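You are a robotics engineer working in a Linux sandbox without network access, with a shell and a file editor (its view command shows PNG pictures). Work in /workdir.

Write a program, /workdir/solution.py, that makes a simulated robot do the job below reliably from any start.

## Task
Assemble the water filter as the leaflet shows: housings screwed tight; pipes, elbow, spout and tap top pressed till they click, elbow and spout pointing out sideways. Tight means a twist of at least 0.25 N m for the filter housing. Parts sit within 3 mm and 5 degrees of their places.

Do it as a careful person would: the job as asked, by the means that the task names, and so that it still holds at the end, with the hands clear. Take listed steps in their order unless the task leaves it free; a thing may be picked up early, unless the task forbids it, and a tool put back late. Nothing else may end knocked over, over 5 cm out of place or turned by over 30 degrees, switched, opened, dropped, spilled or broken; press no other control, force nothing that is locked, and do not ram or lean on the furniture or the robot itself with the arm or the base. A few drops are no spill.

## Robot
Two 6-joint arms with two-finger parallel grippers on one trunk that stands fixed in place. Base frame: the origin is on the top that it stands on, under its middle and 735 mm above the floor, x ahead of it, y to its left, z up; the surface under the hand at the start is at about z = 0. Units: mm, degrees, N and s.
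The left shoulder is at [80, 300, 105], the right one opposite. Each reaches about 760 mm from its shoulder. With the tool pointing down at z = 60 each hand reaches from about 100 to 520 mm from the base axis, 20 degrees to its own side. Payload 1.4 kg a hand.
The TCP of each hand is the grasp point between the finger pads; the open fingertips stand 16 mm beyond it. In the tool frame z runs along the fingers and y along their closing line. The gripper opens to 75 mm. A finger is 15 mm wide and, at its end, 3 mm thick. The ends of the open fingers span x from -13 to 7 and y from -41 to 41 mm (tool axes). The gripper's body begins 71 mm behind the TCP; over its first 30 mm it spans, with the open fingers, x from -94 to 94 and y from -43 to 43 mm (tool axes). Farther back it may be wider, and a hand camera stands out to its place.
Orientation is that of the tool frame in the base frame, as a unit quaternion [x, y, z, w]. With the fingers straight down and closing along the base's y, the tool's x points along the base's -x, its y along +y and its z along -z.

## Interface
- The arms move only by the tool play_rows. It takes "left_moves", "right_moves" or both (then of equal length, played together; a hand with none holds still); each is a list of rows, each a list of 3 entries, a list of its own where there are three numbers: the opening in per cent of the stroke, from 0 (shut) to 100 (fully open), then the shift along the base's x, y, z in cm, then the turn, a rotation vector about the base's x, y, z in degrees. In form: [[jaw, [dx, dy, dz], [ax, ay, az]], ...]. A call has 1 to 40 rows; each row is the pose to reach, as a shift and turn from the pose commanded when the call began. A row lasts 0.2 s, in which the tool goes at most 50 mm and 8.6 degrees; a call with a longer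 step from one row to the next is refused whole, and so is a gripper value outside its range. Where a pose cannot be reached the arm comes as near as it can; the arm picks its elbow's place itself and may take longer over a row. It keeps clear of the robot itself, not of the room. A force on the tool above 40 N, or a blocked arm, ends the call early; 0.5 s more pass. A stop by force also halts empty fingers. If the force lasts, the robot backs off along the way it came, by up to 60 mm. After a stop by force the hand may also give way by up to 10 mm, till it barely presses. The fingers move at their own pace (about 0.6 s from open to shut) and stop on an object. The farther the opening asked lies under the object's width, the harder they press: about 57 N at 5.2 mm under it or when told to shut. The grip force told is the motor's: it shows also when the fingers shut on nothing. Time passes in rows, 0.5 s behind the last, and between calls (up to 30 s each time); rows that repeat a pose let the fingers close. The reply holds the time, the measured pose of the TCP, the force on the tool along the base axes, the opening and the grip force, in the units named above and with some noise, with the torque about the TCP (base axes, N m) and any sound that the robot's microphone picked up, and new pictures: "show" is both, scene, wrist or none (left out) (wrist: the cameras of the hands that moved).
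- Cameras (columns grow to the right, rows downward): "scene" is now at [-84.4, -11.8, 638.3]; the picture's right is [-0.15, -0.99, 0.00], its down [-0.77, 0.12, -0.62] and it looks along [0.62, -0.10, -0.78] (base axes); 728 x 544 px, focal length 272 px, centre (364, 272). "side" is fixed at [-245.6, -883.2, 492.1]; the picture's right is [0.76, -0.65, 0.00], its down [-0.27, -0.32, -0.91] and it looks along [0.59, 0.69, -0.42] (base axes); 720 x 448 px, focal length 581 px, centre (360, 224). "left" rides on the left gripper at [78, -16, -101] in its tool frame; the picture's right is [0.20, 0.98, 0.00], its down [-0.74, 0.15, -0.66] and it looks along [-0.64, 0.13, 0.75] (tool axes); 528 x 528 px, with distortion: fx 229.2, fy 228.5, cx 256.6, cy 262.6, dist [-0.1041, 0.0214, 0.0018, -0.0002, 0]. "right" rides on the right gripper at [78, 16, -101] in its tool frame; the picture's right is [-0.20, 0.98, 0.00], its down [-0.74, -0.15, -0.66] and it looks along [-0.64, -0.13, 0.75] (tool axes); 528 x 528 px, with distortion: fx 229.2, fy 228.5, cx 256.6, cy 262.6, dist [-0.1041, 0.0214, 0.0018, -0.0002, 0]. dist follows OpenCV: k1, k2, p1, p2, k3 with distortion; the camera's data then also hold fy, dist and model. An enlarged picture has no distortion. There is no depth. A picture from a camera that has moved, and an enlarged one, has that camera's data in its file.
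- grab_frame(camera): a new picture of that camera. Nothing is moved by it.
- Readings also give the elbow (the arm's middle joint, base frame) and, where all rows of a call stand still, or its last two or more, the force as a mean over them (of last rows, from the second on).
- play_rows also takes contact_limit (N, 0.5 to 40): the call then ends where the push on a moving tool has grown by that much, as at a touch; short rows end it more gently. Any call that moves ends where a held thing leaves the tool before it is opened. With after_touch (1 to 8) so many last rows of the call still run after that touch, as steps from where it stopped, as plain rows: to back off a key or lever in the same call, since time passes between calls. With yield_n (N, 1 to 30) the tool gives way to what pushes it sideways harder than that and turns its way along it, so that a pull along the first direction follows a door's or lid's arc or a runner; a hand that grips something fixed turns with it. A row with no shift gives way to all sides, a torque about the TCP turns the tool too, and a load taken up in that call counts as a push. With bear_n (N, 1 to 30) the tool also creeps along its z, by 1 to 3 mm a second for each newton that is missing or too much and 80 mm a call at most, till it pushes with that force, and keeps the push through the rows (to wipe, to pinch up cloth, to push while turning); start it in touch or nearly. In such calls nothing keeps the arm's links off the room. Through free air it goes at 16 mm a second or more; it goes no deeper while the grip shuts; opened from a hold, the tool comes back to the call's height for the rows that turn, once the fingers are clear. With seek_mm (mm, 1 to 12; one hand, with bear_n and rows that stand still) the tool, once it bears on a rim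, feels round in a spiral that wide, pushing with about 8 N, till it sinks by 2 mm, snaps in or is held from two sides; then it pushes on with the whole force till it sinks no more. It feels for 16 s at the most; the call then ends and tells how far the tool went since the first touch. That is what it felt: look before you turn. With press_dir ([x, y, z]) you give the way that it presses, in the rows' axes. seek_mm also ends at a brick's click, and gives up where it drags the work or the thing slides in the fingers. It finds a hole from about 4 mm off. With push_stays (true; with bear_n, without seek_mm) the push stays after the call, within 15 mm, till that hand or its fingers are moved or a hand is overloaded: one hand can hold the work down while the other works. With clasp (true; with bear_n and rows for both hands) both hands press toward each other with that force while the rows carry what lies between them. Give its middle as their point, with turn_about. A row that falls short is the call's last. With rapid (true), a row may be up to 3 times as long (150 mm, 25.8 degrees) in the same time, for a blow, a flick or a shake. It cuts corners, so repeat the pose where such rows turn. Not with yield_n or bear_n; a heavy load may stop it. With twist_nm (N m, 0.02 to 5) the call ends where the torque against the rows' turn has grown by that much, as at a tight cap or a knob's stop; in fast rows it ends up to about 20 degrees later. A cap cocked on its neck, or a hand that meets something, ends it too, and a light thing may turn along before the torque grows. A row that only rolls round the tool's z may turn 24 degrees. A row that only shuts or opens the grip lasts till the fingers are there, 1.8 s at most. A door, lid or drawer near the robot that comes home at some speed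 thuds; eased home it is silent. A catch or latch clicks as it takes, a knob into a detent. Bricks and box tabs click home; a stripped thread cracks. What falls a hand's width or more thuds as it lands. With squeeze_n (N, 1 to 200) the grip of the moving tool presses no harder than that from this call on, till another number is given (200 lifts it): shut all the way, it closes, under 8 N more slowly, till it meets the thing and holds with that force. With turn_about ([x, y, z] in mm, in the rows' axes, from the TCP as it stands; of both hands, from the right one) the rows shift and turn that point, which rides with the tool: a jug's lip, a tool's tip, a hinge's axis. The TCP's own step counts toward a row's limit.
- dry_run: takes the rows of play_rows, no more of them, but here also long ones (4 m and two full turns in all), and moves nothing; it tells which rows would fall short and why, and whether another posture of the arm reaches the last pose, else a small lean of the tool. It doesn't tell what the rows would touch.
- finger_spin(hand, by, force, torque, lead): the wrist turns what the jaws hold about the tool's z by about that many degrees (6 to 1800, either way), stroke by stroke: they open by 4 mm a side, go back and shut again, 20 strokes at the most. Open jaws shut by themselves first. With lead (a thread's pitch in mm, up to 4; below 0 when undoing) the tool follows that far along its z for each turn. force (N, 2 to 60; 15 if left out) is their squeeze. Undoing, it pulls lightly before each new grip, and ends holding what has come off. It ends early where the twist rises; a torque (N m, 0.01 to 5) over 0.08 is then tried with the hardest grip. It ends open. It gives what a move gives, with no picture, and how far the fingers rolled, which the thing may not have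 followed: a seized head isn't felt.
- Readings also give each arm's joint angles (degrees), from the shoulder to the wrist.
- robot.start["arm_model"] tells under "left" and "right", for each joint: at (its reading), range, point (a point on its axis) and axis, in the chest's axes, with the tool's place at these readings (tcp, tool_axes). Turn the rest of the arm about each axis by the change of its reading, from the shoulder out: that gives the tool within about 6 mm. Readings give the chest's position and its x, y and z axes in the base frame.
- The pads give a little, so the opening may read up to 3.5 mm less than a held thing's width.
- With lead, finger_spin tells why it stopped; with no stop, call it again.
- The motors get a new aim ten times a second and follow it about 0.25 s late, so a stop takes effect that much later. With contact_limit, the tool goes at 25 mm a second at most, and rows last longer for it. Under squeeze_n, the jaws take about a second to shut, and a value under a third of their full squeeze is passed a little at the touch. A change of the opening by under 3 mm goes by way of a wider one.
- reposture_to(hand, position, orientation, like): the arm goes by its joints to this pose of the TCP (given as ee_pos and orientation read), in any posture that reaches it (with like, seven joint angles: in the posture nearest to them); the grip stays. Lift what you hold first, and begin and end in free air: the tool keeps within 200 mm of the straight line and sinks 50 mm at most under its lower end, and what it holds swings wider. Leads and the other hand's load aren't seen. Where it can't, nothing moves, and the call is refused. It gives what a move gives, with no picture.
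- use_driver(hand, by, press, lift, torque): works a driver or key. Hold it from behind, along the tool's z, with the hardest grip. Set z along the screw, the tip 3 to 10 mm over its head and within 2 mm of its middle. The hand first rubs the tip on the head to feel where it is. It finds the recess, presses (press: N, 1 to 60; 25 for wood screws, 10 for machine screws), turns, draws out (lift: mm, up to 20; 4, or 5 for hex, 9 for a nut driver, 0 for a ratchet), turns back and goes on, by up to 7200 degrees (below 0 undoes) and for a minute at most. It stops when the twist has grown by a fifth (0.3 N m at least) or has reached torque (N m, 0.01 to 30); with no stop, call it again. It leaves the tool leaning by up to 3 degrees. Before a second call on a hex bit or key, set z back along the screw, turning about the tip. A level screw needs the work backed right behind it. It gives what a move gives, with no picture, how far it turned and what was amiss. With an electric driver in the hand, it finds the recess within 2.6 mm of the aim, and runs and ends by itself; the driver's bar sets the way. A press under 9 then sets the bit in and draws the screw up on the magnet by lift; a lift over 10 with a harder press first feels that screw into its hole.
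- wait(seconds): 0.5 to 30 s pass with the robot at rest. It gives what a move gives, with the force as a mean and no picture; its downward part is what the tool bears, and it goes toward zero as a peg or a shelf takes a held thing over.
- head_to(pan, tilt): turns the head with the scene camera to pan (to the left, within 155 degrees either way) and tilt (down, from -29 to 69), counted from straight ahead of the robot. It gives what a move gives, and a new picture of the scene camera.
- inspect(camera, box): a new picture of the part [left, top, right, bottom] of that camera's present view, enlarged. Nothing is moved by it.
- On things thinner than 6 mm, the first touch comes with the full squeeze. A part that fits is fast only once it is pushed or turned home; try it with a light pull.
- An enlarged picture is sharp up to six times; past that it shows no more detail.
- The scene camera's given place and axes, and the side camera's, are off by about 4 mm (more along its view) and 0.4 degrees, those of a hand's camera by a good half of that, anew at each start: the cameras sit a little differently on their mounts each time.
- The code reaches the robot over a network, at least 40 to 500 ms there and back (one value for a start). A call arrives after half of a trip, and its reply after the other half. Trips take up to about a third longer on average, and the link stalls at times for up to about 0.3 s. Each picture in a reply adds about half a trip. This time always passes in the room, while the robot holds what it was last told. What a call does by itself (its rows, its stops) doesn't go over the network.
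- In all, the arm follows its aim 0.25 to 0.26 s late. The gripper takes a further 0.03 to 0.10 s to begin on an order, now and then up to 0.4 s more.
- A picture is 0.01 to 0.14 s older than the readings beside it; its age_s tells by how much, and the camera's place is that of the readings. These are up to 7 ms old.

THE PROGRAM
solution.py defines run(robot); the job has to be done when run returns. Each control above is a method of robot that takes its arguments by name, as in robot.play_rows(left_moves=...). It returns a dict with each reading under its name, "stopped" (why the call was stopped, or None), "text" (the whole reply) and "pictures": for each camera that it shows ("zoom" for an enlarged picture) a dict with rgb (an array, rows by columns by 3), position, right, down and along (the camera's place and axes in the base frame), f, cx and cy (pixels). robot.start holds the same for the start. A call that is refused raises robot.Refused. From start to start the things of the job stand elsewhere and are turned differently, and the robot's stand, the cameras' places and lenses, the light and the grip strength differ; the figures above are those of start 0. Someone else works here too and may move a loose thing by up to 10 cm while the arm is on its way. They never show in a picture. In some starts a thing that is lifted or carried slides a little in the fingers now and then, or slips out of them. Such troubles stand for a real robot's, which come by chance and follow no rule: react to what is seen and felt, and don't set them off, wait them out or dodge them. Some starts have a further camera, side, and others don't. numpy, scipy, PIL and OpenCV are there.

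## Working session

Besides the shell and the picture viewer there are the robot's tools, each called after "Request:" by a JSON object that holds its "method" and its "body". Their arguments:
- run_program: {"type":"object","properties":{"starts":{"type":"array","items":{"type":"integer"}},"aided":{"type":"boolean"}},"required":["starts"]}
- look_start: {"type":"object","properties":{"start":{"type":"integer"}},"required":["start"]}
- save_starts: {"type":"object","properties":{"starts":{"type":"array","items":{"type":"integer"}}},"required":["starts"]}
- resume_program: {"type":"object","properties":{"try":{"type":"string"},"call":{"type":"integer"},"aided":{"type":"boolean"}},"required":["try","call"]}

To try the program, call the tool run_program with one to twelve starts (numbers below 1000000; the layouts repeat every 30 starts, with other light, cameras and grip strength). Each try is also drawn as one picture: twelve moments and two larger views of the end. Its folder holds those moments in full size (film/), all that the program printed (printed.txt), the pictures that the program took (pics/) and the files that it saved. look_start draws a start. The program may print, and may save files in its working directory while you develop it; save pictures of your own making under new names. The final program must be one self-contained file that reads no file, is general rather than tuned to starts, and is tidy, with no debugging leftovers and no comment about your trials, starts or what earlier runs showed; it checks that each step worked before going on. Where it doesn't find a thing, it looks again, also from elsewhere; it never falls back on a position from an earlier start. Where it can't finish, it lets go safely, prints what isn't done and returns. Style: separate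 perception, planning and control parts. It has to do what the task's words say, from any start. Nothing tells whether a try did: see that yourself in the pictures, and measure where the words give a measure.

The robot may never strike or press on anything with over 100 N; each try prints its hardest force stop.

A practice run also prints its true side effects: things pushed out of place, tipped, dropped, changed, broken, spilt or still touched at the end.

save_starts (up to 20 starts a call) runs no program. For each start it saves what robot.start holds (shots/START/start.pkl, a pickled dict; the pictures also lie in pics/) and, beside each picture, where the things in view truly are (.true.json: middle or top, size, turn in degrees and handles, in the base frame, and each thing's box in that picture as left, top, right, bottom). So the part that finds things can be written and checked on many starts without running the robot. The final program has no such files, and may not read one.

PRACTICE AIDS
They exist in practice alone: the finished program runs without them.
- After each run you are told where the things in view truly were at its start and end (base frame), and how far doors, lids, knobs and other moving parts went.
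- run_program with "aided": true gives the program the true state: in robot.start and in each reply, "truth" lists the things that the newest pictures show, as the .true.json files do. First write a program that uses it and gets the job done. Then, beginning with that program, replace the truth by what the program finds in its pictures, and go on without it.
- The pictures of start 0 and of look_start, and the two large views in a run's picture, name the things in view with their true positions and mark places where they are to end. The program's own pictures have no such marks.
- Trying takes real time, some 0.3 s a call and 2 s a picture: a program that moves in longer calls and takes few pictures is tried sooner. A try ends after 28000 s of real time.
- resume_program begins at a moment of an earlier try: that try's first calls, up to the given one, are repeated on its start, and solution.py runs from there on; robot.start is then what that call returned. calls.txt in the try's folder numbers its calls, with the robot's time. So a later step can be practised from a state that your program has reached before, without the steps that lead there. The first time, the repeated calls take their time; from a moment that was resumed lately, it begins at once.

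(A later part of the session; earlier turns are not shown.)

```bash
cd /workdir; cat > L <<'EOF'
#!/bin/bash
# L run [grep -v pattern]
grep -v "pic [0-9]" /workdir/runs/$1/log.txt | cut -c1-${W:-200}
EOF
chmod +x L; ./L 009_start9 | head -120
```

```text
survey [('hous', [531, 281, 73], np.float64(0.56)), ('hous', [514, 169, 74], np.float64(0.56)), ('hous', [395, 484, 61], np.float64(0.51)), ('oran', [155, 378, 18], np.float64(0.81)), ('seal', [274, -
STEP seal ring t 5.70 12.40 cpu 16.87
   sight 0.74 chi 8.11 [-13.9 -12.8 0.76] [0.03 3.56 -2.36]
   sight 0.69 chi 1.55 [2.92 2.14 2.58] [0.57 0.41 0.33]
   sight 0.72 chi 2.96 [3.20 -0.54 0.75] [-0.15 0.61 -0.16]
   sight 0.64 chi 1.54 [0.75 -0.73 -0.49] [-0.14 -0.37 0.14]
   sight 0.68 chi 5.65 [-1.52 -1.35 -7.29] [-0.80 0.60 0.13]
   sight 0.72 chi 0.46 [0.36 -0.06 -0.06] [0.01 0.14 -0.03]
calibrated right [0.47 0.60 0.06 -2.08 0.92 -2.34] [-1.59 5.58 0.10 -0.30 -1.14 0.04] [-2.48 0.18 0.64 0.05 0.12 -0.14] [0.70 0.84 1.44]
  leg right 5.21 final tilt 0.13 to 1.18 w 59.00 t 92.00
   sight 0.75 chi 0.02 [-0.12 0.08 0.05] [-0.30 0.65 -0.00]
   part moved [1.75 0.77 2.37] 0.22
   glide [-0.92 0.25 -1.53] [0.03 0.36 -0.20] dq [-0.00 0.26 0.15 0.07 0.02 -0.18]
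   glide [-0.33 -0.94 0.23] [0.01 -0.22 0.01] dq [0.17 -0.28 0.20 0.13 0.01 0.21]
   gripped 57.50 expected 59.00 moved [-0.74 -0.84 -0.63]
   held 0.68 [-0.07 -1.80 -0.06] [1.64 -1.49 -0.00]
   sight 0.69 chi 10.37 [3.22 1.50 0.20] [-0.69 0.01 0.05]
  at [-3.07 -3.41 28.1]
   glide [-1.93 0.41 1.20] [0.40 -0.08 0.12] dq [-0.24 -0.40 0.29 0.28 -0.01 -0.17]
   held 0.67 [0.19 -0.28 0.10] [0.26 0.87 0.01]
   sight 0.69 chi 4.06 [0.69 0.05 -0.26] [-0.05 0.01 -0.09]
  at [-2.20 -0.27 22.3]
   glide [0.92 -0.25 -1.34] [-0.42 0.27 0.03] dq [0.17 0.43 -0.32 -0.34 0.18 0.23]
  peck [0.83 -0.09 18.0]
   glide [0.75 0.52 -1.59] [0.00 0.09 -0.09] dq [0.10 0.19 0.05 0.24 0.08 0.04]
  peck [0.45 0.75 17.8]
   glide [-0.07 -0.89 -1.56] [-0.30 -0.02 -0.26] dq [-0.00 0.14 0.18 0.04 -0.07 -0.23]
  peck [0.17 -0.93 17.8]
   glide [1.32 -0.32 -0.23] [-0.16 0.03 -0.13] dq [0.16 0.15 -0.16 -0.16 -0.00 0.07]
  peck [1.31 0.08 19.1]
  entered [1.01 -0.34 12.5] of 16.90 [-0.23 -4.80 -4.76]
  down [0.69 0.11 -0.05] [0.36 -0.71 -3.89]
   sight 0.71 chi 5.53 [-0.19 -1.06 0.24] [-0.21 0.02 -0.12]
  fitted [0.40 -0.36 -1.62] 4.64
STEP white sediment cartridge t 5.70 145.90 cpu 21.15
  leg right 1.40 final tilt 30.49 to 29.86 w 36.00 t 145.90
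   sight 0.70 chi 0.00 [-0.02 -0.02 0.02] [0.02 -0.01 0.03]
   part moved [1.08 1.74 -0.33] 0.76
   glide [-1.97 -0.33 1.31] [-0.08 -0.19 0.24] dq [0.22 -0.26 0.09 -0.19 0.20 -0.07]
   glide [0.50 -0.30 1.20] [0.18 -0.25 -0.01] dq [-0.01 -0.26 0.21 0.19 0.14 -0.07]
   gripped 34.50 expected 36.00 moved [0.36 0.06 1.03]
   held 0.37 [0.71 -0.44 0.32] [-0.27 0.58 0.16]
   sight 0.72 chi 2.18 [-0.14 1.55 -0.19] [0.29 0.01 0.03]
  at [0.66 -4.85 32.8]
   glide [-0.85 -0.52 0.65] [-0.03 0.26 0.21] dq [-0.03 0.06 -0.11 -0.30 0.34 0.09]
   held 0.37 [-0.74 -0.35 -0.10] [0.30 -0.46 -0.23]
   sight 0.70 chi 1.49 [0.33 0.32 0.10] [0.14 -0.01 -0.05]
  at [-0.74 -0.12 29.0]
   glide [-0.14 1.18 -1.48] [-0.49 0.03 0.22] dq [0.10 -0.62 -0.49 -0.33 -0.05 0.13]
  peck [-0.41 0.52 25.1]
   glide [0.07 -0.36 -0.43] [-0.22 -0.09 -0.25] dq [0.07 -0.07 -0.05 -0.13 -0.30 -0.19]
  peck [0.37 -0.54 26.1]
   glide [-0.17 0.11 -1.92] [-0.15 0.10 -0.03] dq [0.02 -0.16 0.21 0.21 0.01 -0.06]
  peck [-0.28 -0.15 24.7]
  entered [-0.28 -0.09 19.9] of 24.10 [-3.77 -7.06 -4.38]
  down [-1.14 1.57 -0.14] [0.05 0.67 -4.16]
   sight 0.69 chi 0.70 [0.13 -0.41 -0.31] [-0.02 -0.01 -0.05]
  fitted [-0.19 -1.50 0.25] 0.22
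STEP top guide t 5.70 188.30 cpu 22.60
  leg right 4.28 final tilt 37.04 to 38.03 w 32.00 t 188.30
   sight 0.60 chi 0.01 [-0.02 -0.00 -0.06] [-0.29 0.04 0.46]
   part moved [0.88 1.30 -0.19] 0.73
   glide [1.08 2.92 7.76] [1.36 -0.43 -0.02] dq [-0.02 -0.79 -0.36 0.96 0.00 0.03]
   glide [0.28 2.76 0.37] [0.10 -0.23 -0.19] dq [0.12 0.62 1.19 -0.37 0.36 0.14]
   gripped 30.10 expected 32.00 moved [1.46 4.70 0.37]
   held 0.62 [-3.08 -0.98 2.18] [0.11 -0.44 -0.33]
   sight 0.74 chi 2.46 [0.48 -0.13 0.80] [0.08 0.01 0.10]
  at [3.15 2.99 16.9]
   glide [-0.13 -0.98 -0.92] [-1.01 0.13 0.17] dq [-0.01 -0.56 -0.75 -1.10 -0.06 -0.19]
   held 0.53 [-0.01 -0.04 0.17] [-0.13 0.07 0.10]
   sight 0.72 chi 2.38 [-0.18 0.38 -0.20] [0.08 0.11 0.09]
  at [0.37 -1.36 12.3]
   glide [-0.65 -1.73 -1.87] [-0.91 0.23 0.18] dq [-0.00 -0.33 -0.28 -0.82 -0.16 -0.12]
  peck [-0.13 -2.22 10.0]
   glide [-0.38 -0.18 0.29] [-0.08 0.07 -0.03] dq [0.03 -0.04 -0.16 -0.23 -0.00 0.08]
  peck [-0.32 -0.33 12.3]
  entered [0.23 1.17 5.77] of 9.50 [-2.21 -7.55 -5.11]
  down [0.04 4.70 4.49] [-1.89 -6.59 -5.73]
   held 0.67 [-0.36 -0.01 0.13] [0.05 -0.31 -0.06]
   sight 0.73 chi 1.26 [-0.12 0.32 0.27] [0.09 0.06 0.06]
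  at [-0.69 2.35 16.1]
   glide [-0.62 1.06 -3.86] [-0.35 -0.06 -0.31] dq [0.24 0.45 0.28 0.33 -0.44 0.39]
  peck [-0.89 0.66 8.12]
   glide [-1.35 -0.03 -1.51] [-0.12 0.45 -0.16] dq [0.06 0.12 0.08 -0.09 0.20 0.38]
  peck [-1.44 -0.55 10.5]
   glide [-0.89 0.70 -0.67] [-0.03 -0.01 0.28] dq [0.12 0.09 0.06 0.15 0.06 -0.10]
  peck [-1.10 0.40 11.3]
   glide [0.94 -0.21 0.33] [0.03 -0.07 0.08] dq [-0.14 -0.06 0.02 0.06 0.09 -0.22]
  peck [0.98 0.11 12.3]
  entered [-0.51 0.93 4.45] of 9.50 [-1.89 -1.95 -5.44]
  down [-0.22 3.55 4.59] [-2.01 -5.47 -6.27]
   held 0.67 [-0.20 0.04 0.19] [0.07 -0.19 -0.07]
   sight 0.69 chi 3.92 [-0.51 0.47 -0.23] [0.04 0.09 0.06]
  at [0.27 1.62 20.6]
   glide [-0.27 0.43 -0.61] [-0.02 0.02 -0.03] dq [0.05 0.10 0.03 0.08 -0.04 0.08]
  peck [-0.40 0.31 11.4]
   glide [0.95 -0.35 0.19] [0.06 -0.06 -0.18] dq [-0.11 -0.07 0.07 0.06 -0.06 0.01]
  peck [1.06 -0.02 12.2]
   glide [0.80 0.17 0.10] [-0.26 0.20 -0.13] dq [-0.16 0.31 -0.46 -0.42 0.15 0.02]
  peck [0.69 0.27 12.0]
   glide [-0.73 0.10 -0.67] [0.13 -0.02 -0.03] dq [0.12 -0.11 0.30 0.28 -0.10 0.14]
  peck [-0.75 -0.07 11.4]
  entered [-1.22 1.05 6.05] of 9.50 [-1.04 -2.64 -6.88]
  down [0.35 5.60 4.61] [-2.27 -6.26 -10.3]
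   held 0.66 [0.19 0.31 0.60] [-0.03 -0.04 0.01]
   sight 0.75 chi 3.24 [0.27 -0.45 0.06] [-0.03 0.00 -0.01]
  at [-0.04 0.78 19.1]
   glide [-0.13 -0.12 1.98] [0.11 -0.07 -0.05] dq [0.04 -0.09 -0.31 -0.29 -0.09 0.05]
  peck [-0.02 -0.09 14.0]
  entered [-0.94 2.85 7.06] of 9.50 [-0.75 -2.02 -6.02]
 TROUBLE the top guide does not go in
```

```bash
cd /workdir && ls && wc -l src/*
```

```text
L
build.py
exp
mont.py
pics
runs
shots
solution.py
src
start0
v
      0 src/__pycache__
     20 src/devlog.py
    182 src/s10_geometry.py
    217 src/s20_shapes.py
    211 src/s25_catalogue.py
    298 src/s30_vision.py
    367 src/s40_finding.py
    136 src/s50_calibration.py
    356 src/s60_grasps.py
     76 src/s65_paths.py
    164 src/s70_arm.py
    159 src/s80_eyes.py
    211 src/s90_job.py
   2397 totalwc: src/__pycache__: Is a directory
```

```bash
cd /workdir && cat src/s25_catalogue.py && cat src/s20_shapes.py
```

```text
from s20_shapes import *  #DEV

# ======================================================================================
# CATALOGUE: the parts, the base, the work board and the robot's own body.
# A part's frame has its origin at the bottom and z up, as it stands once it is fitted.
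# ======================================================================================


def tipped(*degrees, axis=0):
    return [turn(axis, angle * DEG) for angle in degrees]


class Kind:
    """A sort of part.
    grips: (a, b, half width, closing direction or None for any) lines along which it may be pinched.
    rests: the ways it lies on a flat top. leans: further ways to look for it.
    entry: how far it slides into its place. hover: the height above its place from which it is lowered.
    drop: how far above its place it may be let go. finish: what makes it fast.
    sure: the share of its outline that a clear sighting shows."""

    def __init__(self, name, solids, colour, grips, rests, entry, drop, leans=(), twin=None, is_round=True,
                 hover=None, finish=None, body=None, sure=0.55):
        self.name, self.shape, self.colour, self.grips = name, Shape(solids), colour, grips
        self.rests, self.leans, self.is_round, self.finish, self.sure = rests, list(leans), is_round, finish, sure
        self.entry, self.drop, self.hover = entry, drop, hover or entry + 11.0
        self.twins = np.array([np.eye(4)] + ([] if twin is None else [twin]))
        self.body = Rods.of(body) if body else self.shape.rods
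        self.hull = thinned(self.shape.skin, np.clip(self.shape.reach / 5, 4.0, 10.0))
        self.corners = self.shape.skin[ConvexHull(self.shape.skin).vertices]

    def equals(self, steps):
        """Moves that leave the part looking the same."""
        spins = turn(2, np.arange(steps if self.is_round else 1) * 2 * math.pi / steps)
        return (self.twins[:, None] @ spins).reshape(-1, 4, 4)

    def apart(self, A, B):
        """The distance and the angle between two poses of the part."""
        best = []
        for twin in self.twins:
            C = A @ twin
            angle = angle_between(C[:3, 2], B[:3, 2]) if self.is_round else norm(difference(C, B)[3:])
            best.append((angle, norm(apply(C, self.shape.middle) - apply(B, self.shape.middle))))
        return min(best)[::-1]


def end_for_end(length):
    return shift(z=length) @ turn(0, math.pi)


def cartridge_kind(name, tint):
    return Kind(name, [rod(0, 100, 18.05, tint, bore=6.1)], tint, [(30, 100, 18.0, None)], tipped(0, 90),
                entry=24.1, drop=3.0, twin=end_for_end(100.0))


def spout_solids():
    arc = [(30 - 30 * math.cos(t), 0, 143 + 30 * math.sin(t)) for t in np.linspace(0, math.pi, 9)]
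    bends = [(0, 0, 52)] + arc + [(60, 0, 128)]
    return ([rod(0, 14, 4.8, CHROME, rims=(1, 0)), rod(14, 46, 12.0, CHROME), rod(46, 52, 12.0, CHROME, 5.5, rims=(0, 0))]
            + [rod(a, b, 5.0, CHROME, rims=(0, b is bends[-1])) for a, b in zip(bends, bends[1:])])


def pipe_solids():
    solids = [rod((-14.5, 0, 26.4), (14.5, 0, 26.4), 6.0, BLUE, rims=(0, 0))]
    for x in (-20, 20):
        solids += [rod((x, 0, 0), (x, 0, 13.2), 3.85, BLUE, rims=(1, 0)), rod((x, 0, 13.2), (x, 0, 34.5), 6.5, NEUTRAL)]
    return solids


RING = Kind("seal ring", [rod(0, 4.6, 29.5, RED, bore=24.7)], RED, [(0, 4.6, 29.5, None)], tipped(0),
            entry=16.9, drop=8.0, leans=tipped(15, 30, 45, 60, 80), twin=end_for_end(4.6), sure=0.65)
SEDIMENT = cartridge_kind("white sediment cartridge", WHITE)
CARBON = cartridge_kind("black carbon cartridge", BLACK)
RESIN = cartridge_kind("orange resin cartridge", ORANGE)
GUIDE = Kind("top guide", [rod(0, 9.5, 5.4, NEUTRAL, rims=(1, 0)), rod(9.5, 19.8, 16.0, NEUTRAL),
                           rod(19.8, 23, 16.0, NEUTRAL, 13.0, rims=(0, 1))], NEUTRAL,
             [(9.5, 19.8, 16.0, None)], tipped(0, 90, 180), entry=9.5, drop=2.0, leans=tipped(41))
HOUSING = Kind("housing", [rod(0, 16, 27.6, BLUE, bore=25.4), rod(16, 96.7, 27.2, ANY, rims=(0, 0), clear=True),
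                           rod(96.7, 116, 27.4, BLUE), rod(116, 119, 27.4, BLUE, 24.5, rims=(0, 1))], BLUE,
               [(40, 116, 27.4, None)], tipped(0, 90, 180), entry=12.3, drop=14.0, hover=122.0, finish="screw",
               body=[rod(0, 119, 27.6, BLUE)], sure=0.45)
PIPE = Kind("link pipe", pipe_solids(), BLUE,
            [((-13, 0, 26.4), (13, 0, 26.4), 6.0, None), (13.2, 34.5, 26.5, EX)], tipped(0, 90, 180),
            entry=13.2, drop=7.0, leans=tipped(60, 120), twin=turn(2, math.pi), is_round=False, finish="click", sure=0.5)
ELBOW = Kind("elbow", [rod(0, 13.2, 3.85, GREEN, rims=(1, 0)), rod(13.2, 36.5, 7.2, GREEN),
                       rod((5, 0, 28.2), (26.2, 0, 28.2), 5.2, GREEN, rims=(0, 1))], GREEN,
             [(13.2, 36.5, 7.2, None), ((9.5, 0, 23), (9.5, 0, 33.4), 16.7, EX)], tipped(90, -90),
             entry=13.2, drop=7.0, leans=tipped(0, 180, 55, -55) + tipped(-90, axis=1), is_round=False, finish="click")
TRIM = Kind("trim ring", [rod(0, 11.5, 20.0, CHROME, bore=10.65)], CHROME, [(0, 11.5, 20.0, None)], tipped(0),
            entry=12.8, drop=6.0, leans=tipped(25, 50, 90), twin=end_for_end(11.5), sure=0.52)
SPOUT = Kind("spout", spout_solids(), CHROME, [(14, 46, 12.0, None), (54, 140, 5.0, None)], tipped(93, -93),
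             entry=14.0, drop=5.0, is_round=False, finish="click", sure=0.42)
SPOUT_STEM = Shape(spout_solids()[:4])
TAP = Kind("tap top", [rod(0, 20, 16.0, BLUE, bore=4.0, bores=(1, 0)), rod(20, 22, 16.0, BLUE, 14.0, rims=(0, 1))],
           BLUE, [(0, 20, 16.0, None)], tipped(0, 90, 180), entry=12.9, drop=6.0, leans=tipped(25), finish="click")

# The base's frame: origin in the middle of its top, x toward the spout.
NECKS = [(x, 27.0) for x in (-110.0, -25.0, 60.0)]
SOCKETS = [(x, -44.0) for x in (-140.0, -87.5, -47.5, -2.5, 37.5)]
BASE_HEIGHT = 36.7
BASE_BLOCK = Block.box((-165, -70, -BASE_HEIGHT), (165, 70, 0))


def upright(xy, height, radius, bore=0.0, foot=0.0, tint=NEUTRAL, rims=(1, 1)):
    return rod((*xy, foot), (*xy, height), radius, tint, bore=bore, rims=rims, bores=(0, 1))


def base_shape():
    solids = [upright(xy, 16.9, 23.75, 19.4) for xy in NECKS] + [upright(xy, 24.1, 5.42, rims=(0, 1)) for xy in NECKS]
    solids += [upright(xy, 9.6, 8.43, 4.3) for xy in SOCKETS] + [upright((135, 30), 12.8, 9.9, 5.33)]
    solids += [upright((135, -40), 3.5, 11.0), upright((135, -40), 16.4, 3.6, foot=3.5, tint=ANY, rims=(0, 1))]
    lines = [((-158, s * 69.85, -2.9), (158, s * 69.85, -2.9), s * EY, EZ, NEUTRAL) for s in (1, -1)]
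    lines += [((s * 164.7, -63, -2.9), (s * 164.7, 63, -2.9), s * EX, EZ, NEUTRAL) for s in (1, -1)]
    return Shape(solids, lines, [Block.box((-162, -67, -BASE_HEIGHT), (162, 67, -3.5))])


BASE = base_shape()

# The leaflet's steps in their order: the kind of part and its place on the base.
STEPS = ([(RING, shift(*xy)) for xy in NECKS]
         + [(kind, shift(*xy)) for kind, xy in zip((SEDIMENT, CARBON, RESIN), NECKS)]
         + [(GUIDE, shift(*xy, 90.5)) for xy in NECKS]
         + [(HOUSING, shift(*xy, 4.6)) for xy in NECKS]
         + [(PIPE, shift(x, -44.0, -3.6)) for x in (-67.5, 17.5)]
         + [(ELBOW, shift(-140.0, -44.0, -3.6) @ turn(2, math.pi)), (TRIM, shift(135.0, 30.0)),
            (SPOUT, shift(135.0, 30.0, -1.2)), (TAP, shift(135.0, -40.0, 3.5))])

# The board's frame: origin on its top, x away from the robot. Holders, leaflet and walls are fixed to it.
BOARD_TOP = 12.0
BOARD_BLOCK = Block.box((-133.5, -449, -60), (371, 449, 0))
LEAFLET_BLOCK = Block([(x, y, z) for y in (-19, -443) for x, z in ((177, 0), (330, 264), (371, 264), (371, 0))])
HOLDERS = [[upright((-78.8, y), 12.3, 11.15, 6.1) for y in (225.1, 310.2, 395.2)],
           [upright((6.2, y), 10.6, 9.9, 4.7) for y in (-214.9, -254.9, -299.9, -339.9)] + [upright((8.2, -406.8), 10.6, 9.9, 4.7)],
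           [upright((96.4, -240.0), 31.5, 17.0, 12.6)]]
RAILS = [rod((x, y - 31, 4.4), (x, y + 31, 4.4), 3.6, NEUTRAL) for x in (-95.5, -63.0) for y in (-225, -310, -395)]
BOARD = Shape(sum(HOLDERS, []), [((-133.3, -440, -1), (-133.3, 440, -1), -EX, EZ, ANY),
                                 ((371.4, 20, -1), (371.4, 440, -1), EX, EZ, ANY),
                                 ((-120, 449.1, -1), (360, 449.1, -1), EY, EZ, ANY),
                                 ((-120, -449.1, -1), (150, -449.1, -1), -EY, EZ, ANY),
                                 ((177.1, -20, 2), (177.1, -441, 2), -EZ, -EX, NEUTRAL)])
BOARD_RIM = Rods.of([rod((*a, -5), (*b, -5), 6.0, ANY) for a, b in zip(
    ((-133, -449), (-133, 449), (371, 620), (371, -449)), ((-133, 449), (371, 449), (371, -449), (-133, -449)))])
TABLE_HALF_WIDTH = 620.0
BOARD_SOLIDS = ([BOARD_BLOCK, LEAFLET_BLOCK, Rods.of(RAILS)] + [Rods.of(group) for group in HOLDERS]
                + [Block.box((372, -2000, -500), (900, 2000, 1500)),
                   Block.box((-1500, TABLE_HALF_WIDTH + 5, -500), (900, 2000, 1500))])

# What stands still in the robot's frame: the table, the head's pole and the feet of the arms.
TABLE_BLOCK = Block.box((-2000, -2000, -500), (2000, 2000, 0))
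ROBOT_SOLIDS = [Rods.of([rod((0, 0, 0), (0, 0, 40), 58, ANY), rod((0, 0, 0), (-90, 0, 700), 34, ANY)])]
for foot in ARM_FOOT.values():
    ROBOT_SOLIDS += [Block.box(foot + (-38, -105, -5), foot + (42, 105, 8)),
                     Rods.of([rod(foot, foot + (0, 0, 70), 46, ANY)])]

# The hand in the tool frame. A finger by its sections: z, the x of its back edge, its thickness.
FINGER_FRONT, FINGER_TIP, FULL_OPENING = 6.5, 16.0, 75.0
FINGER_SECTIONS = np.array([(16, -8, 3), (8, -13, 4.5), (0, -20, 6), (-10, -29, 8), (-23, -40, 12), (-42, -61, 18),
                            (-53, -96, 23), (-68, -96, 23)], float)


def finger_back(z):
    return np.interp(-z, -FINGER_SECTIONS[:, 0], FINGER_SECTIONS[:, 1])


def hand_spheres():
    """Rows of x, y, z, radius, the finger that the sphere moves with, and the gap to leave round it."""
    rows = []
    for z in (14.4, 10.5, 5.5, -1.5, -10.5, -22.0, -37.0, -56.0):
        r = np.interp(-z, -FINGER_SECTIONS[:, 0], FINGER_SECTIONS[:, 2]) / 2
        back, front = finger_back(z) + r, FINGER_FRONT - r
        rows += [(x, side * r, z, r, side, np.interp(-z, (-10, 20, 56), (0.7, 2.0, 4.0))) for side in (1, -1)
                 for x in np.linspace(back, front, 2 + int((front - back) / max(5.0, 2.2 * r)))]
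    rows += [(x, y, -75, 15, 0, 4) for x in (-80, -56, -32, -9) for y in (-29, 0, 29)]
    rows += [(-44, 0, z, 30, 0, 5) for z in (-105, -135, -165)] + [(-80, 0, -97, 17, 0, 5)]
    rows += [(x, 0, -116 + 0.1 * x, 11, 0, 4) for x in (-5, 15, 35, 55)] + [(78, 0, -104, 22, 0, 4)]
    return np.array(rows, float)


HAND = hand_spheres()
CAMERA_SIDE = {"left": -16.0, "right": 16.0}
# Spheres that cover the arm: the link that they ride on, x, y, z, radius.
ARM = np.array([(1, 0, 0, z, 46) for z in (130, 195, 264)] + [(2, -55, 0, z, 42) for z in (15, 70, 130, 190)]
               + [(2, -60, y, 245, 36) for y in (-18, 18)] + [(3, 0, 0, 40, 36), (3, 0, 0, 74, 36), (3, -55, 0, 74, 34)], float)


def hand_points(hand, opening):
    """The centres of the hand's spheres in the tool frame, for one opening or for several."""
    points = HAND[:, :3] + np.asarray(opening, float)[..., None, None] / 2 * HAND[:, 4:5] * EY
    points[..., 1] += CAMERA_SIDE[hand] * np.clip((HAND[:, 0] + 5) / 83, 0, 1) * (HAND[:, 2] < -100)
    return points


def arm_points(frames):
    return np.stack([apply(frames[int(row[0])], row[1:4]) for row in ARM], -2)


def arm_solid(hand, q):
    """A whole arm as rods."""
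    f = link_frames(hand, q)
    ends = [((0, 0, 0, 50), (0, 20, 0, 105), 46), ((1, 0, 0, -25), (1, 0, 0, 290), 46), ((2, -55, 0, -20), (2, -60, 0, 270), 42),
            ((3, 0, 0, 0), (3, -15, 0, 100), 46), ((6, -44, 0, -166), (6, -44, 0, -55), 62), ((6, -12, 0, -60), (6, -4, 0, 16), 52),
            ((6, -10, 0, -112), (6, 96, 0, -104), 34)]
    return Rods.of([rod(apply(f[a[0]], a[1:]), apply(f[b[0]], b[1:]), radius, ANY) for a, b, radius in ends])


@functools.lru_cache(maxsize=64)
def finger_screens(opening):
    """The two fingers as solids that hide things from the hand's camera, a little larger than they are."""
    front = [(x, y, z + 2.0 * (z > 15)) for z, back, thick in FINGER_SECTIONS[:6]
             for x in (back - 2.0, FINGER_FRONT + 1.5) for y in (-0.8, thick + 2.0)]
    rear = [(x, y, z) for x in (-98, FINGER_FRONT + 1.5) for y in (-1, 25) for z in (-48, -70)]
    return [Block((np.array(corners) + (0, opening / 2, 0)) * (1, side, 1)) for side in (1, -1) for corners in (front, rear)]
from s10_geometry import *  #DEV

# ======================================================================================
# SHAPES: every part is a set of round solids, which is all that the edge fitter needs.
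# ======================================================================================

ANY, NEUTRAL, RED, GREEN, BLUE, ORANGE, WHITE, BLACK, CHROME = range(9)


def circle(axes, count):
    """Unit vectors round the third of the axes."""
    t = (np.arange(count) + 0.5) * 2 * math.pi / count
    return np.c_[np.cos(t), np.sin(t)] @ axes[:, :2].T


def rod(a, b, radius, tint, end_radius=None, bore=0.0, rims=(1, 1), bores=(1, 1), clear=False):
    """A cylinder or cone from a to b; a number stands for a point on the z axis."""
    a, b = (np.array([0.0, 0.0, p]) if np.isscalar(p) else np.array(p, float) for p in (a, b))
    return dict(a=a, b=b, ra=radius, rb=radius if end_radius is None else end_radius, bore=bore,
                tint=tint, rims=rims, bores=bores if bore else (0, 0), clear=clear)


class Rods:
    """Round solids as arrays, for sight lines and distances."""

    def __init__(self, a, b, radius, bore):
        self.a, self.b = np.reshape(a, (-1, 3)), np.reshape(b, (-1, 3))
        self.radius, self.bore = np.asarray(radius, float), np.asarray(bore, float)
        self.length, self.axis = norm(self.b - self.a), unit(self.b - self.a)

    @staticmethod
    def of(solids):
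        return Rods(*([solid[key] for solid in solids] for key in ("a", "b", "ra", "bore")))

    def moved(self, T):
        return Rods(apply(T, self.a), apply(T, self.b), self.radius, self.bore)

    def subset(self, keep):
        return Rods(self.a[keep], self.b[keep], self.radius[keep], self.bore[keep])

    def hide(self, points, eye):
        """Which points lie behind a solid, seen from the eye."""
        if not len(self.a) or not len(points):
            return np.zeros(len(points), bool)
        ray, start = points - eye, eye - self.a
        along, height = ray @ self.axis.T, np.sum(start * self.axis, 1)
        along = np.where(np.abs(along) < 1e-6, 1e-6, along)
        t0, t1 = -height / along, (self.length - height) / along
        a = np.maximum(np.sum(ray * ray, 1)[:, None] - along ** 2, 1e-9)
        middle = -(ray @ start.T - along * height) / a
        miss = np.sum(start * start, 1) - height ** 2 - a * middle ** 2
        half = np.sqrt(np.maximum(self.radius ** 2 - miss, 0.0) / a)
        enter = np.maximum(np.maximum(np.minimum(t0, t1), middle - half), 0.0)
        leave = np.minimum(np.minimum(np.maximum(t0, t1), middle + half), 1.0)
        hole = np.sqrt(np.maximum(self.bore ** 2 - miss, 0.0) / a)
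        return ((leave > enter) & ((enter < middle - hole) | (leave > middle + hole))).any(1)

    def distance(self, points):
        """Signed distance of points (n, 3) from the nearest solid."""
        height = points @ self.axis.T - np.sum(self.a * self.axis, 1)
        square = np.sum(points ** 2, 1)[:, None] - 2 * points @ self.a.T + np.sum(self.a ** 2, 1)
        radial = np.sqrt(np.maximum(square - height ** 2, 0.0))
        hollow = np.where(self.bore > 8.0, self.bore, np.where(self.bore > 0.0, self.bore + 2.5, -1e3))
        out = np.maximum(radial - self.radius, hollow - radial)
        over = np.abs(height - self.length / 2) - self.length / 2
        return (np.sqrt(np.maximum(out, 0.0) ** 2 + np.maximum(over, 0.0) ** 2)
                + np.minimum(np.maximum(out, over), 0.0)).min(1)

    def hulls(self):
        """For each solid, points that span it."""
        rims = [radius * circle(frame_along(axis), 16) for radius, axis in zip(self.radius, self.axis)]
        return [np.r_[a + rim, b + rim] for a, b, rim in zip(self.a, self.b, rims)]

    def bounds(self):
        spread = self.radius[:, None] * np.sqrt(np.maximum(1.0 - self.axis ** 2, 0.0))
        return (np.minimum(self.a, self.b) - spread).min(0), (np.maximum(self.a, self.b) + spread).max(0)


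class Block:
    """A convex solid, by its corners and as the half spaces normal . x <= offset."""

    def __init__(self, corners, planes=None):
        self.corners = np.asarray(corners, float)
        if planes is None:
            faces = np.unique(ConvexHull(self.corners).equations.round(5), axis=0)
            planes = faces[:, :3], -faces[:, 3]
        self.normals, self.offsets = planes

    @staticmethod
    def box(low, high):
        return Block(list(itertools.product(*zip(low, high))))

    def moved(self, T):
        normals = self.normals @ T[:3, :3].T
        return Block(apply(T, self.corners), (normals, self.offsets + normals @ T[:3, 3]))

    def hide(self, points, eye):
        speed, room = (points - eye) @ self.normals.T, self.offsets - self.normals @ eye
        t = room / np.where(np.abs(speed) < 1e-9, 1e-9, speed)
        return np.where(speed < -1e-9, t, 0.0).max(1).clip(0.0) < np.where(speed < -1e-9, 1.0, t).min(1).clip(None, 1.0)

    def distance(self, points):
        return (self.normals @ points.T - self.offsets[:, None]).max(0)

    def hulls(self):
        return [self.corners]

    def bounds(self):
        return self.corners.min(0), self.corners.max(0)


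class Obstacles:
    """A set of Rods and Blocks."""

    def __init__(self, solids):
        self.solids = list(solids)
        self.low, self.high = np.array([solid.bounds() for solid in self.solids]).transpose(1, 0, 2)

    def gaps(self, points, radii=0.0, far=25.0):
        """The gap between each sphere (..., 3) and the nearest solid, up to far."""
        flat = points.reshape(-1, 3)
        gaps = np.full(len(flat), float(far))
        if not len(flat):
            return gaps.reshape(points.shape[:-1])
        radii = np.broadcast_to(radii, points.shape[:-1]).ravel()
        low, high = ((flat.T + sign * (radii + far)).astype(np.float32) for sign in (-1, 1))
        for k in np.nonzero((self.low < high.max(1)).all(1) & (self.high > low.min(1)).all(1))[0]:
            a, b = self.low[k].astype(np.float32), self.high[k].astype(np.float32)
            near = np.nonzero((low[2] < b[2]) & (low[1] < b[1]) & (high[1] > a[1])
                              & (low[0] < b[0]) & (high[0] > a[0]))[0]
            if len(near):
                gaps[near] = np.minimum(gaps[near], self.solids[k].distance(flat[near]) - radii[near])
        return gaps.reshape(points.shape[:-1])


def thinned(points, spacing):
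    """A subset that leaves none of the points farther away than spacing."""
    chosen, gaps = [], norm(points - points.mean(0)) + 1e3
    while gaps.max() > spacing:
        chosen.append(gaps.argmax())
        gaps = np.minimum(gaps, norm(points - points[chosen[-1]]))
    return points[chosen]


class Shape:
    """The solids of a part, and its straight edges as (a, b, outward, tint)."""

    def __init__(self, solids, lines=(), blocks=()):
        self.solids, self.lines, self.blocks = solids, lines, blocks
        get = lambda key: np.array([s[key] for s in solids])
        self.rods = Rods(get("a"), get("b"), (get("ra") + get("rb")) / 2, get("bore"))
        solid = ~get("clear")
        self.opaque = Rods(self.rods.a, self.rods.b, np.minimum(get("ra"), get("rb")), get("bore")).subset(solid)
        self._samples = {}
        self.tints = set(get("tint").tolist())
        self.skin = np.concatenate([a + t * (b - a) + radial * (ra + t * (rb - ra))
                                    for a, b, ra, rb in zip(get("a"), get("b"), get("ra"), get("rb"))
                                    for radial in [circle(frame_along(b - a), max(8, int(1.5 * ra)))]
                                    for t in np.linspace(0.0, 1.0, 2 + round(norm(b - a) / 6))])
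        self.middle = (self.skin.max(0) + self.skin.min(0)) / 2
        self.reach = norm(self.skin - self.middle).max()

    def samples(self, step):
        """Points on the creases, and stations along the round sides."""
        if step not in self._samples:
            creases, sides = [], []
            for s in self.solids:
                length, F = norm(s["b"] - s["a"]), frame_along(s["b"] - s["a"])
                for end, centre, outer, cap in ((0, s["a"], s["ra"], -F[:, 2]), (1, s["b"], s["rb"], F[:, 2])):
                    for radius, way, used in ((outer, 1.0, s["rims"][end]), (s["bore"], -1.0, s["bores"][end])):
                        if used:
                            n = max(8, int(2 * math.pi * radius / step))
                            radial = circle(F, n)
                            creases.append(np.c_[centre + radius * radial, np.cross(F[:, 2], radial), way * radial,
                                                 np.tile(cap, (n, 1)), np.full(n, s["tint"])])
                n = max(1, round(length / step))
                if length > 1.8:
                    t = ((np.arange(n) + 0.5) / n)[:, None]
                    sides.append(np.c_[s["a"] + t * (s["b"] - s["a"]), np.tile(F[:, 2], (n, 1)),
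                                       s["ra"] + t * (s["rb"] - s["ra"]), np.full(n, (s["rb"] - s["ra"]) / length),
                                       np.full(n, s["tint"])])
            for a, b, outward, cap, tint in self.lines:
                a, b = np.array(a, float), np.array(b, float)
                n = max(2, int(norm(b - a) / step / 2))
                creases.append(np.c_[a + ((np.arange(n) + 0.5) / n)[:, None] * (b - a),
                                     np.tile(np.r_[unit(b - a), outward, cap, tint], (n, 1))])
            c, s = np.concatenate(creases), np.concatenate(sides)
            self._samples[step] = (
                dict(point=c[:, :3], tangent=c[:, 3:6], side=c[:, 6:9], cap=c[:, 9:12], tint=c[:, 12].astype(int)),
                dict(centre=s[:, :3], axis=s[:, 3:6], radius=s[:, 6:7], slope=s[:, 7:8], tint=s[:, 8].astype(int)))
        return self._samples[step]

    def outline(self, eye, step):
        """The edges seen from the eye (part frame): points, tangents, outward directions, tints, and
        whether they bound the solid."""
        crease, side = self.samples(step)
        sight = unit(eye - crease["point"])
        side_seen, cap_seen = np.sum(sight * crease["side"], 1) > 0, np.sum(sight * crease["cap"], 1) > 0
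        keep = side_seen | cap_seen
        to_eye = eye - side["centre"]
        to_eye = to_eye - side["axis"] * np.sum(to_eye * side["axis"], 1, keepdims=True)
        cosine = np.minimum(side["radius"] / np.maximum(norm(to_eye)[:, None], 1e-6), 1.0)
        front, across = unit(to_eye) * cosine, np.cross(side["axis"], unit(to_eye)) * np.sqrt(1 - cosine ** 2)
        seen = np.tile(cosine[:, 0] < 0.9, 2)
        radial = np.r_[front + across, front - across][seen]
        twice = lambda v: np.concatenate([v, v])[seen]
        points = np.r_[crease["point"][keep], twice(side["centre"]) + twice(side["radius"]) * radial]
        tangents = np.r_[crease["tangent"][keep], unit(twice(side["axis"]) + twice(side["slope"]) * radial)]
        outward = np.r_[unit(crease["side"] + crease["cap"])[keep], radial]
        lift = np.r_[crease["side"][keep] * 0.4, radial * 0.4]
        tints = np.r_[crease["tint"][keep], twice(side["tint"])]
        bounds = np.r_[(side_seen != cap_seen)[keep], np.ones(len(radial), bool)]
        probe = points + lift + 0.6 * unit(eye - points)
        hidden = self.opaque.hide(probe, eye)
        for block in self.blocks:
            hidden |= block.hide(probe, eye)
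        return tuple(v[~hidden] for v in (points, tangents, outward, tints, bounds))
```

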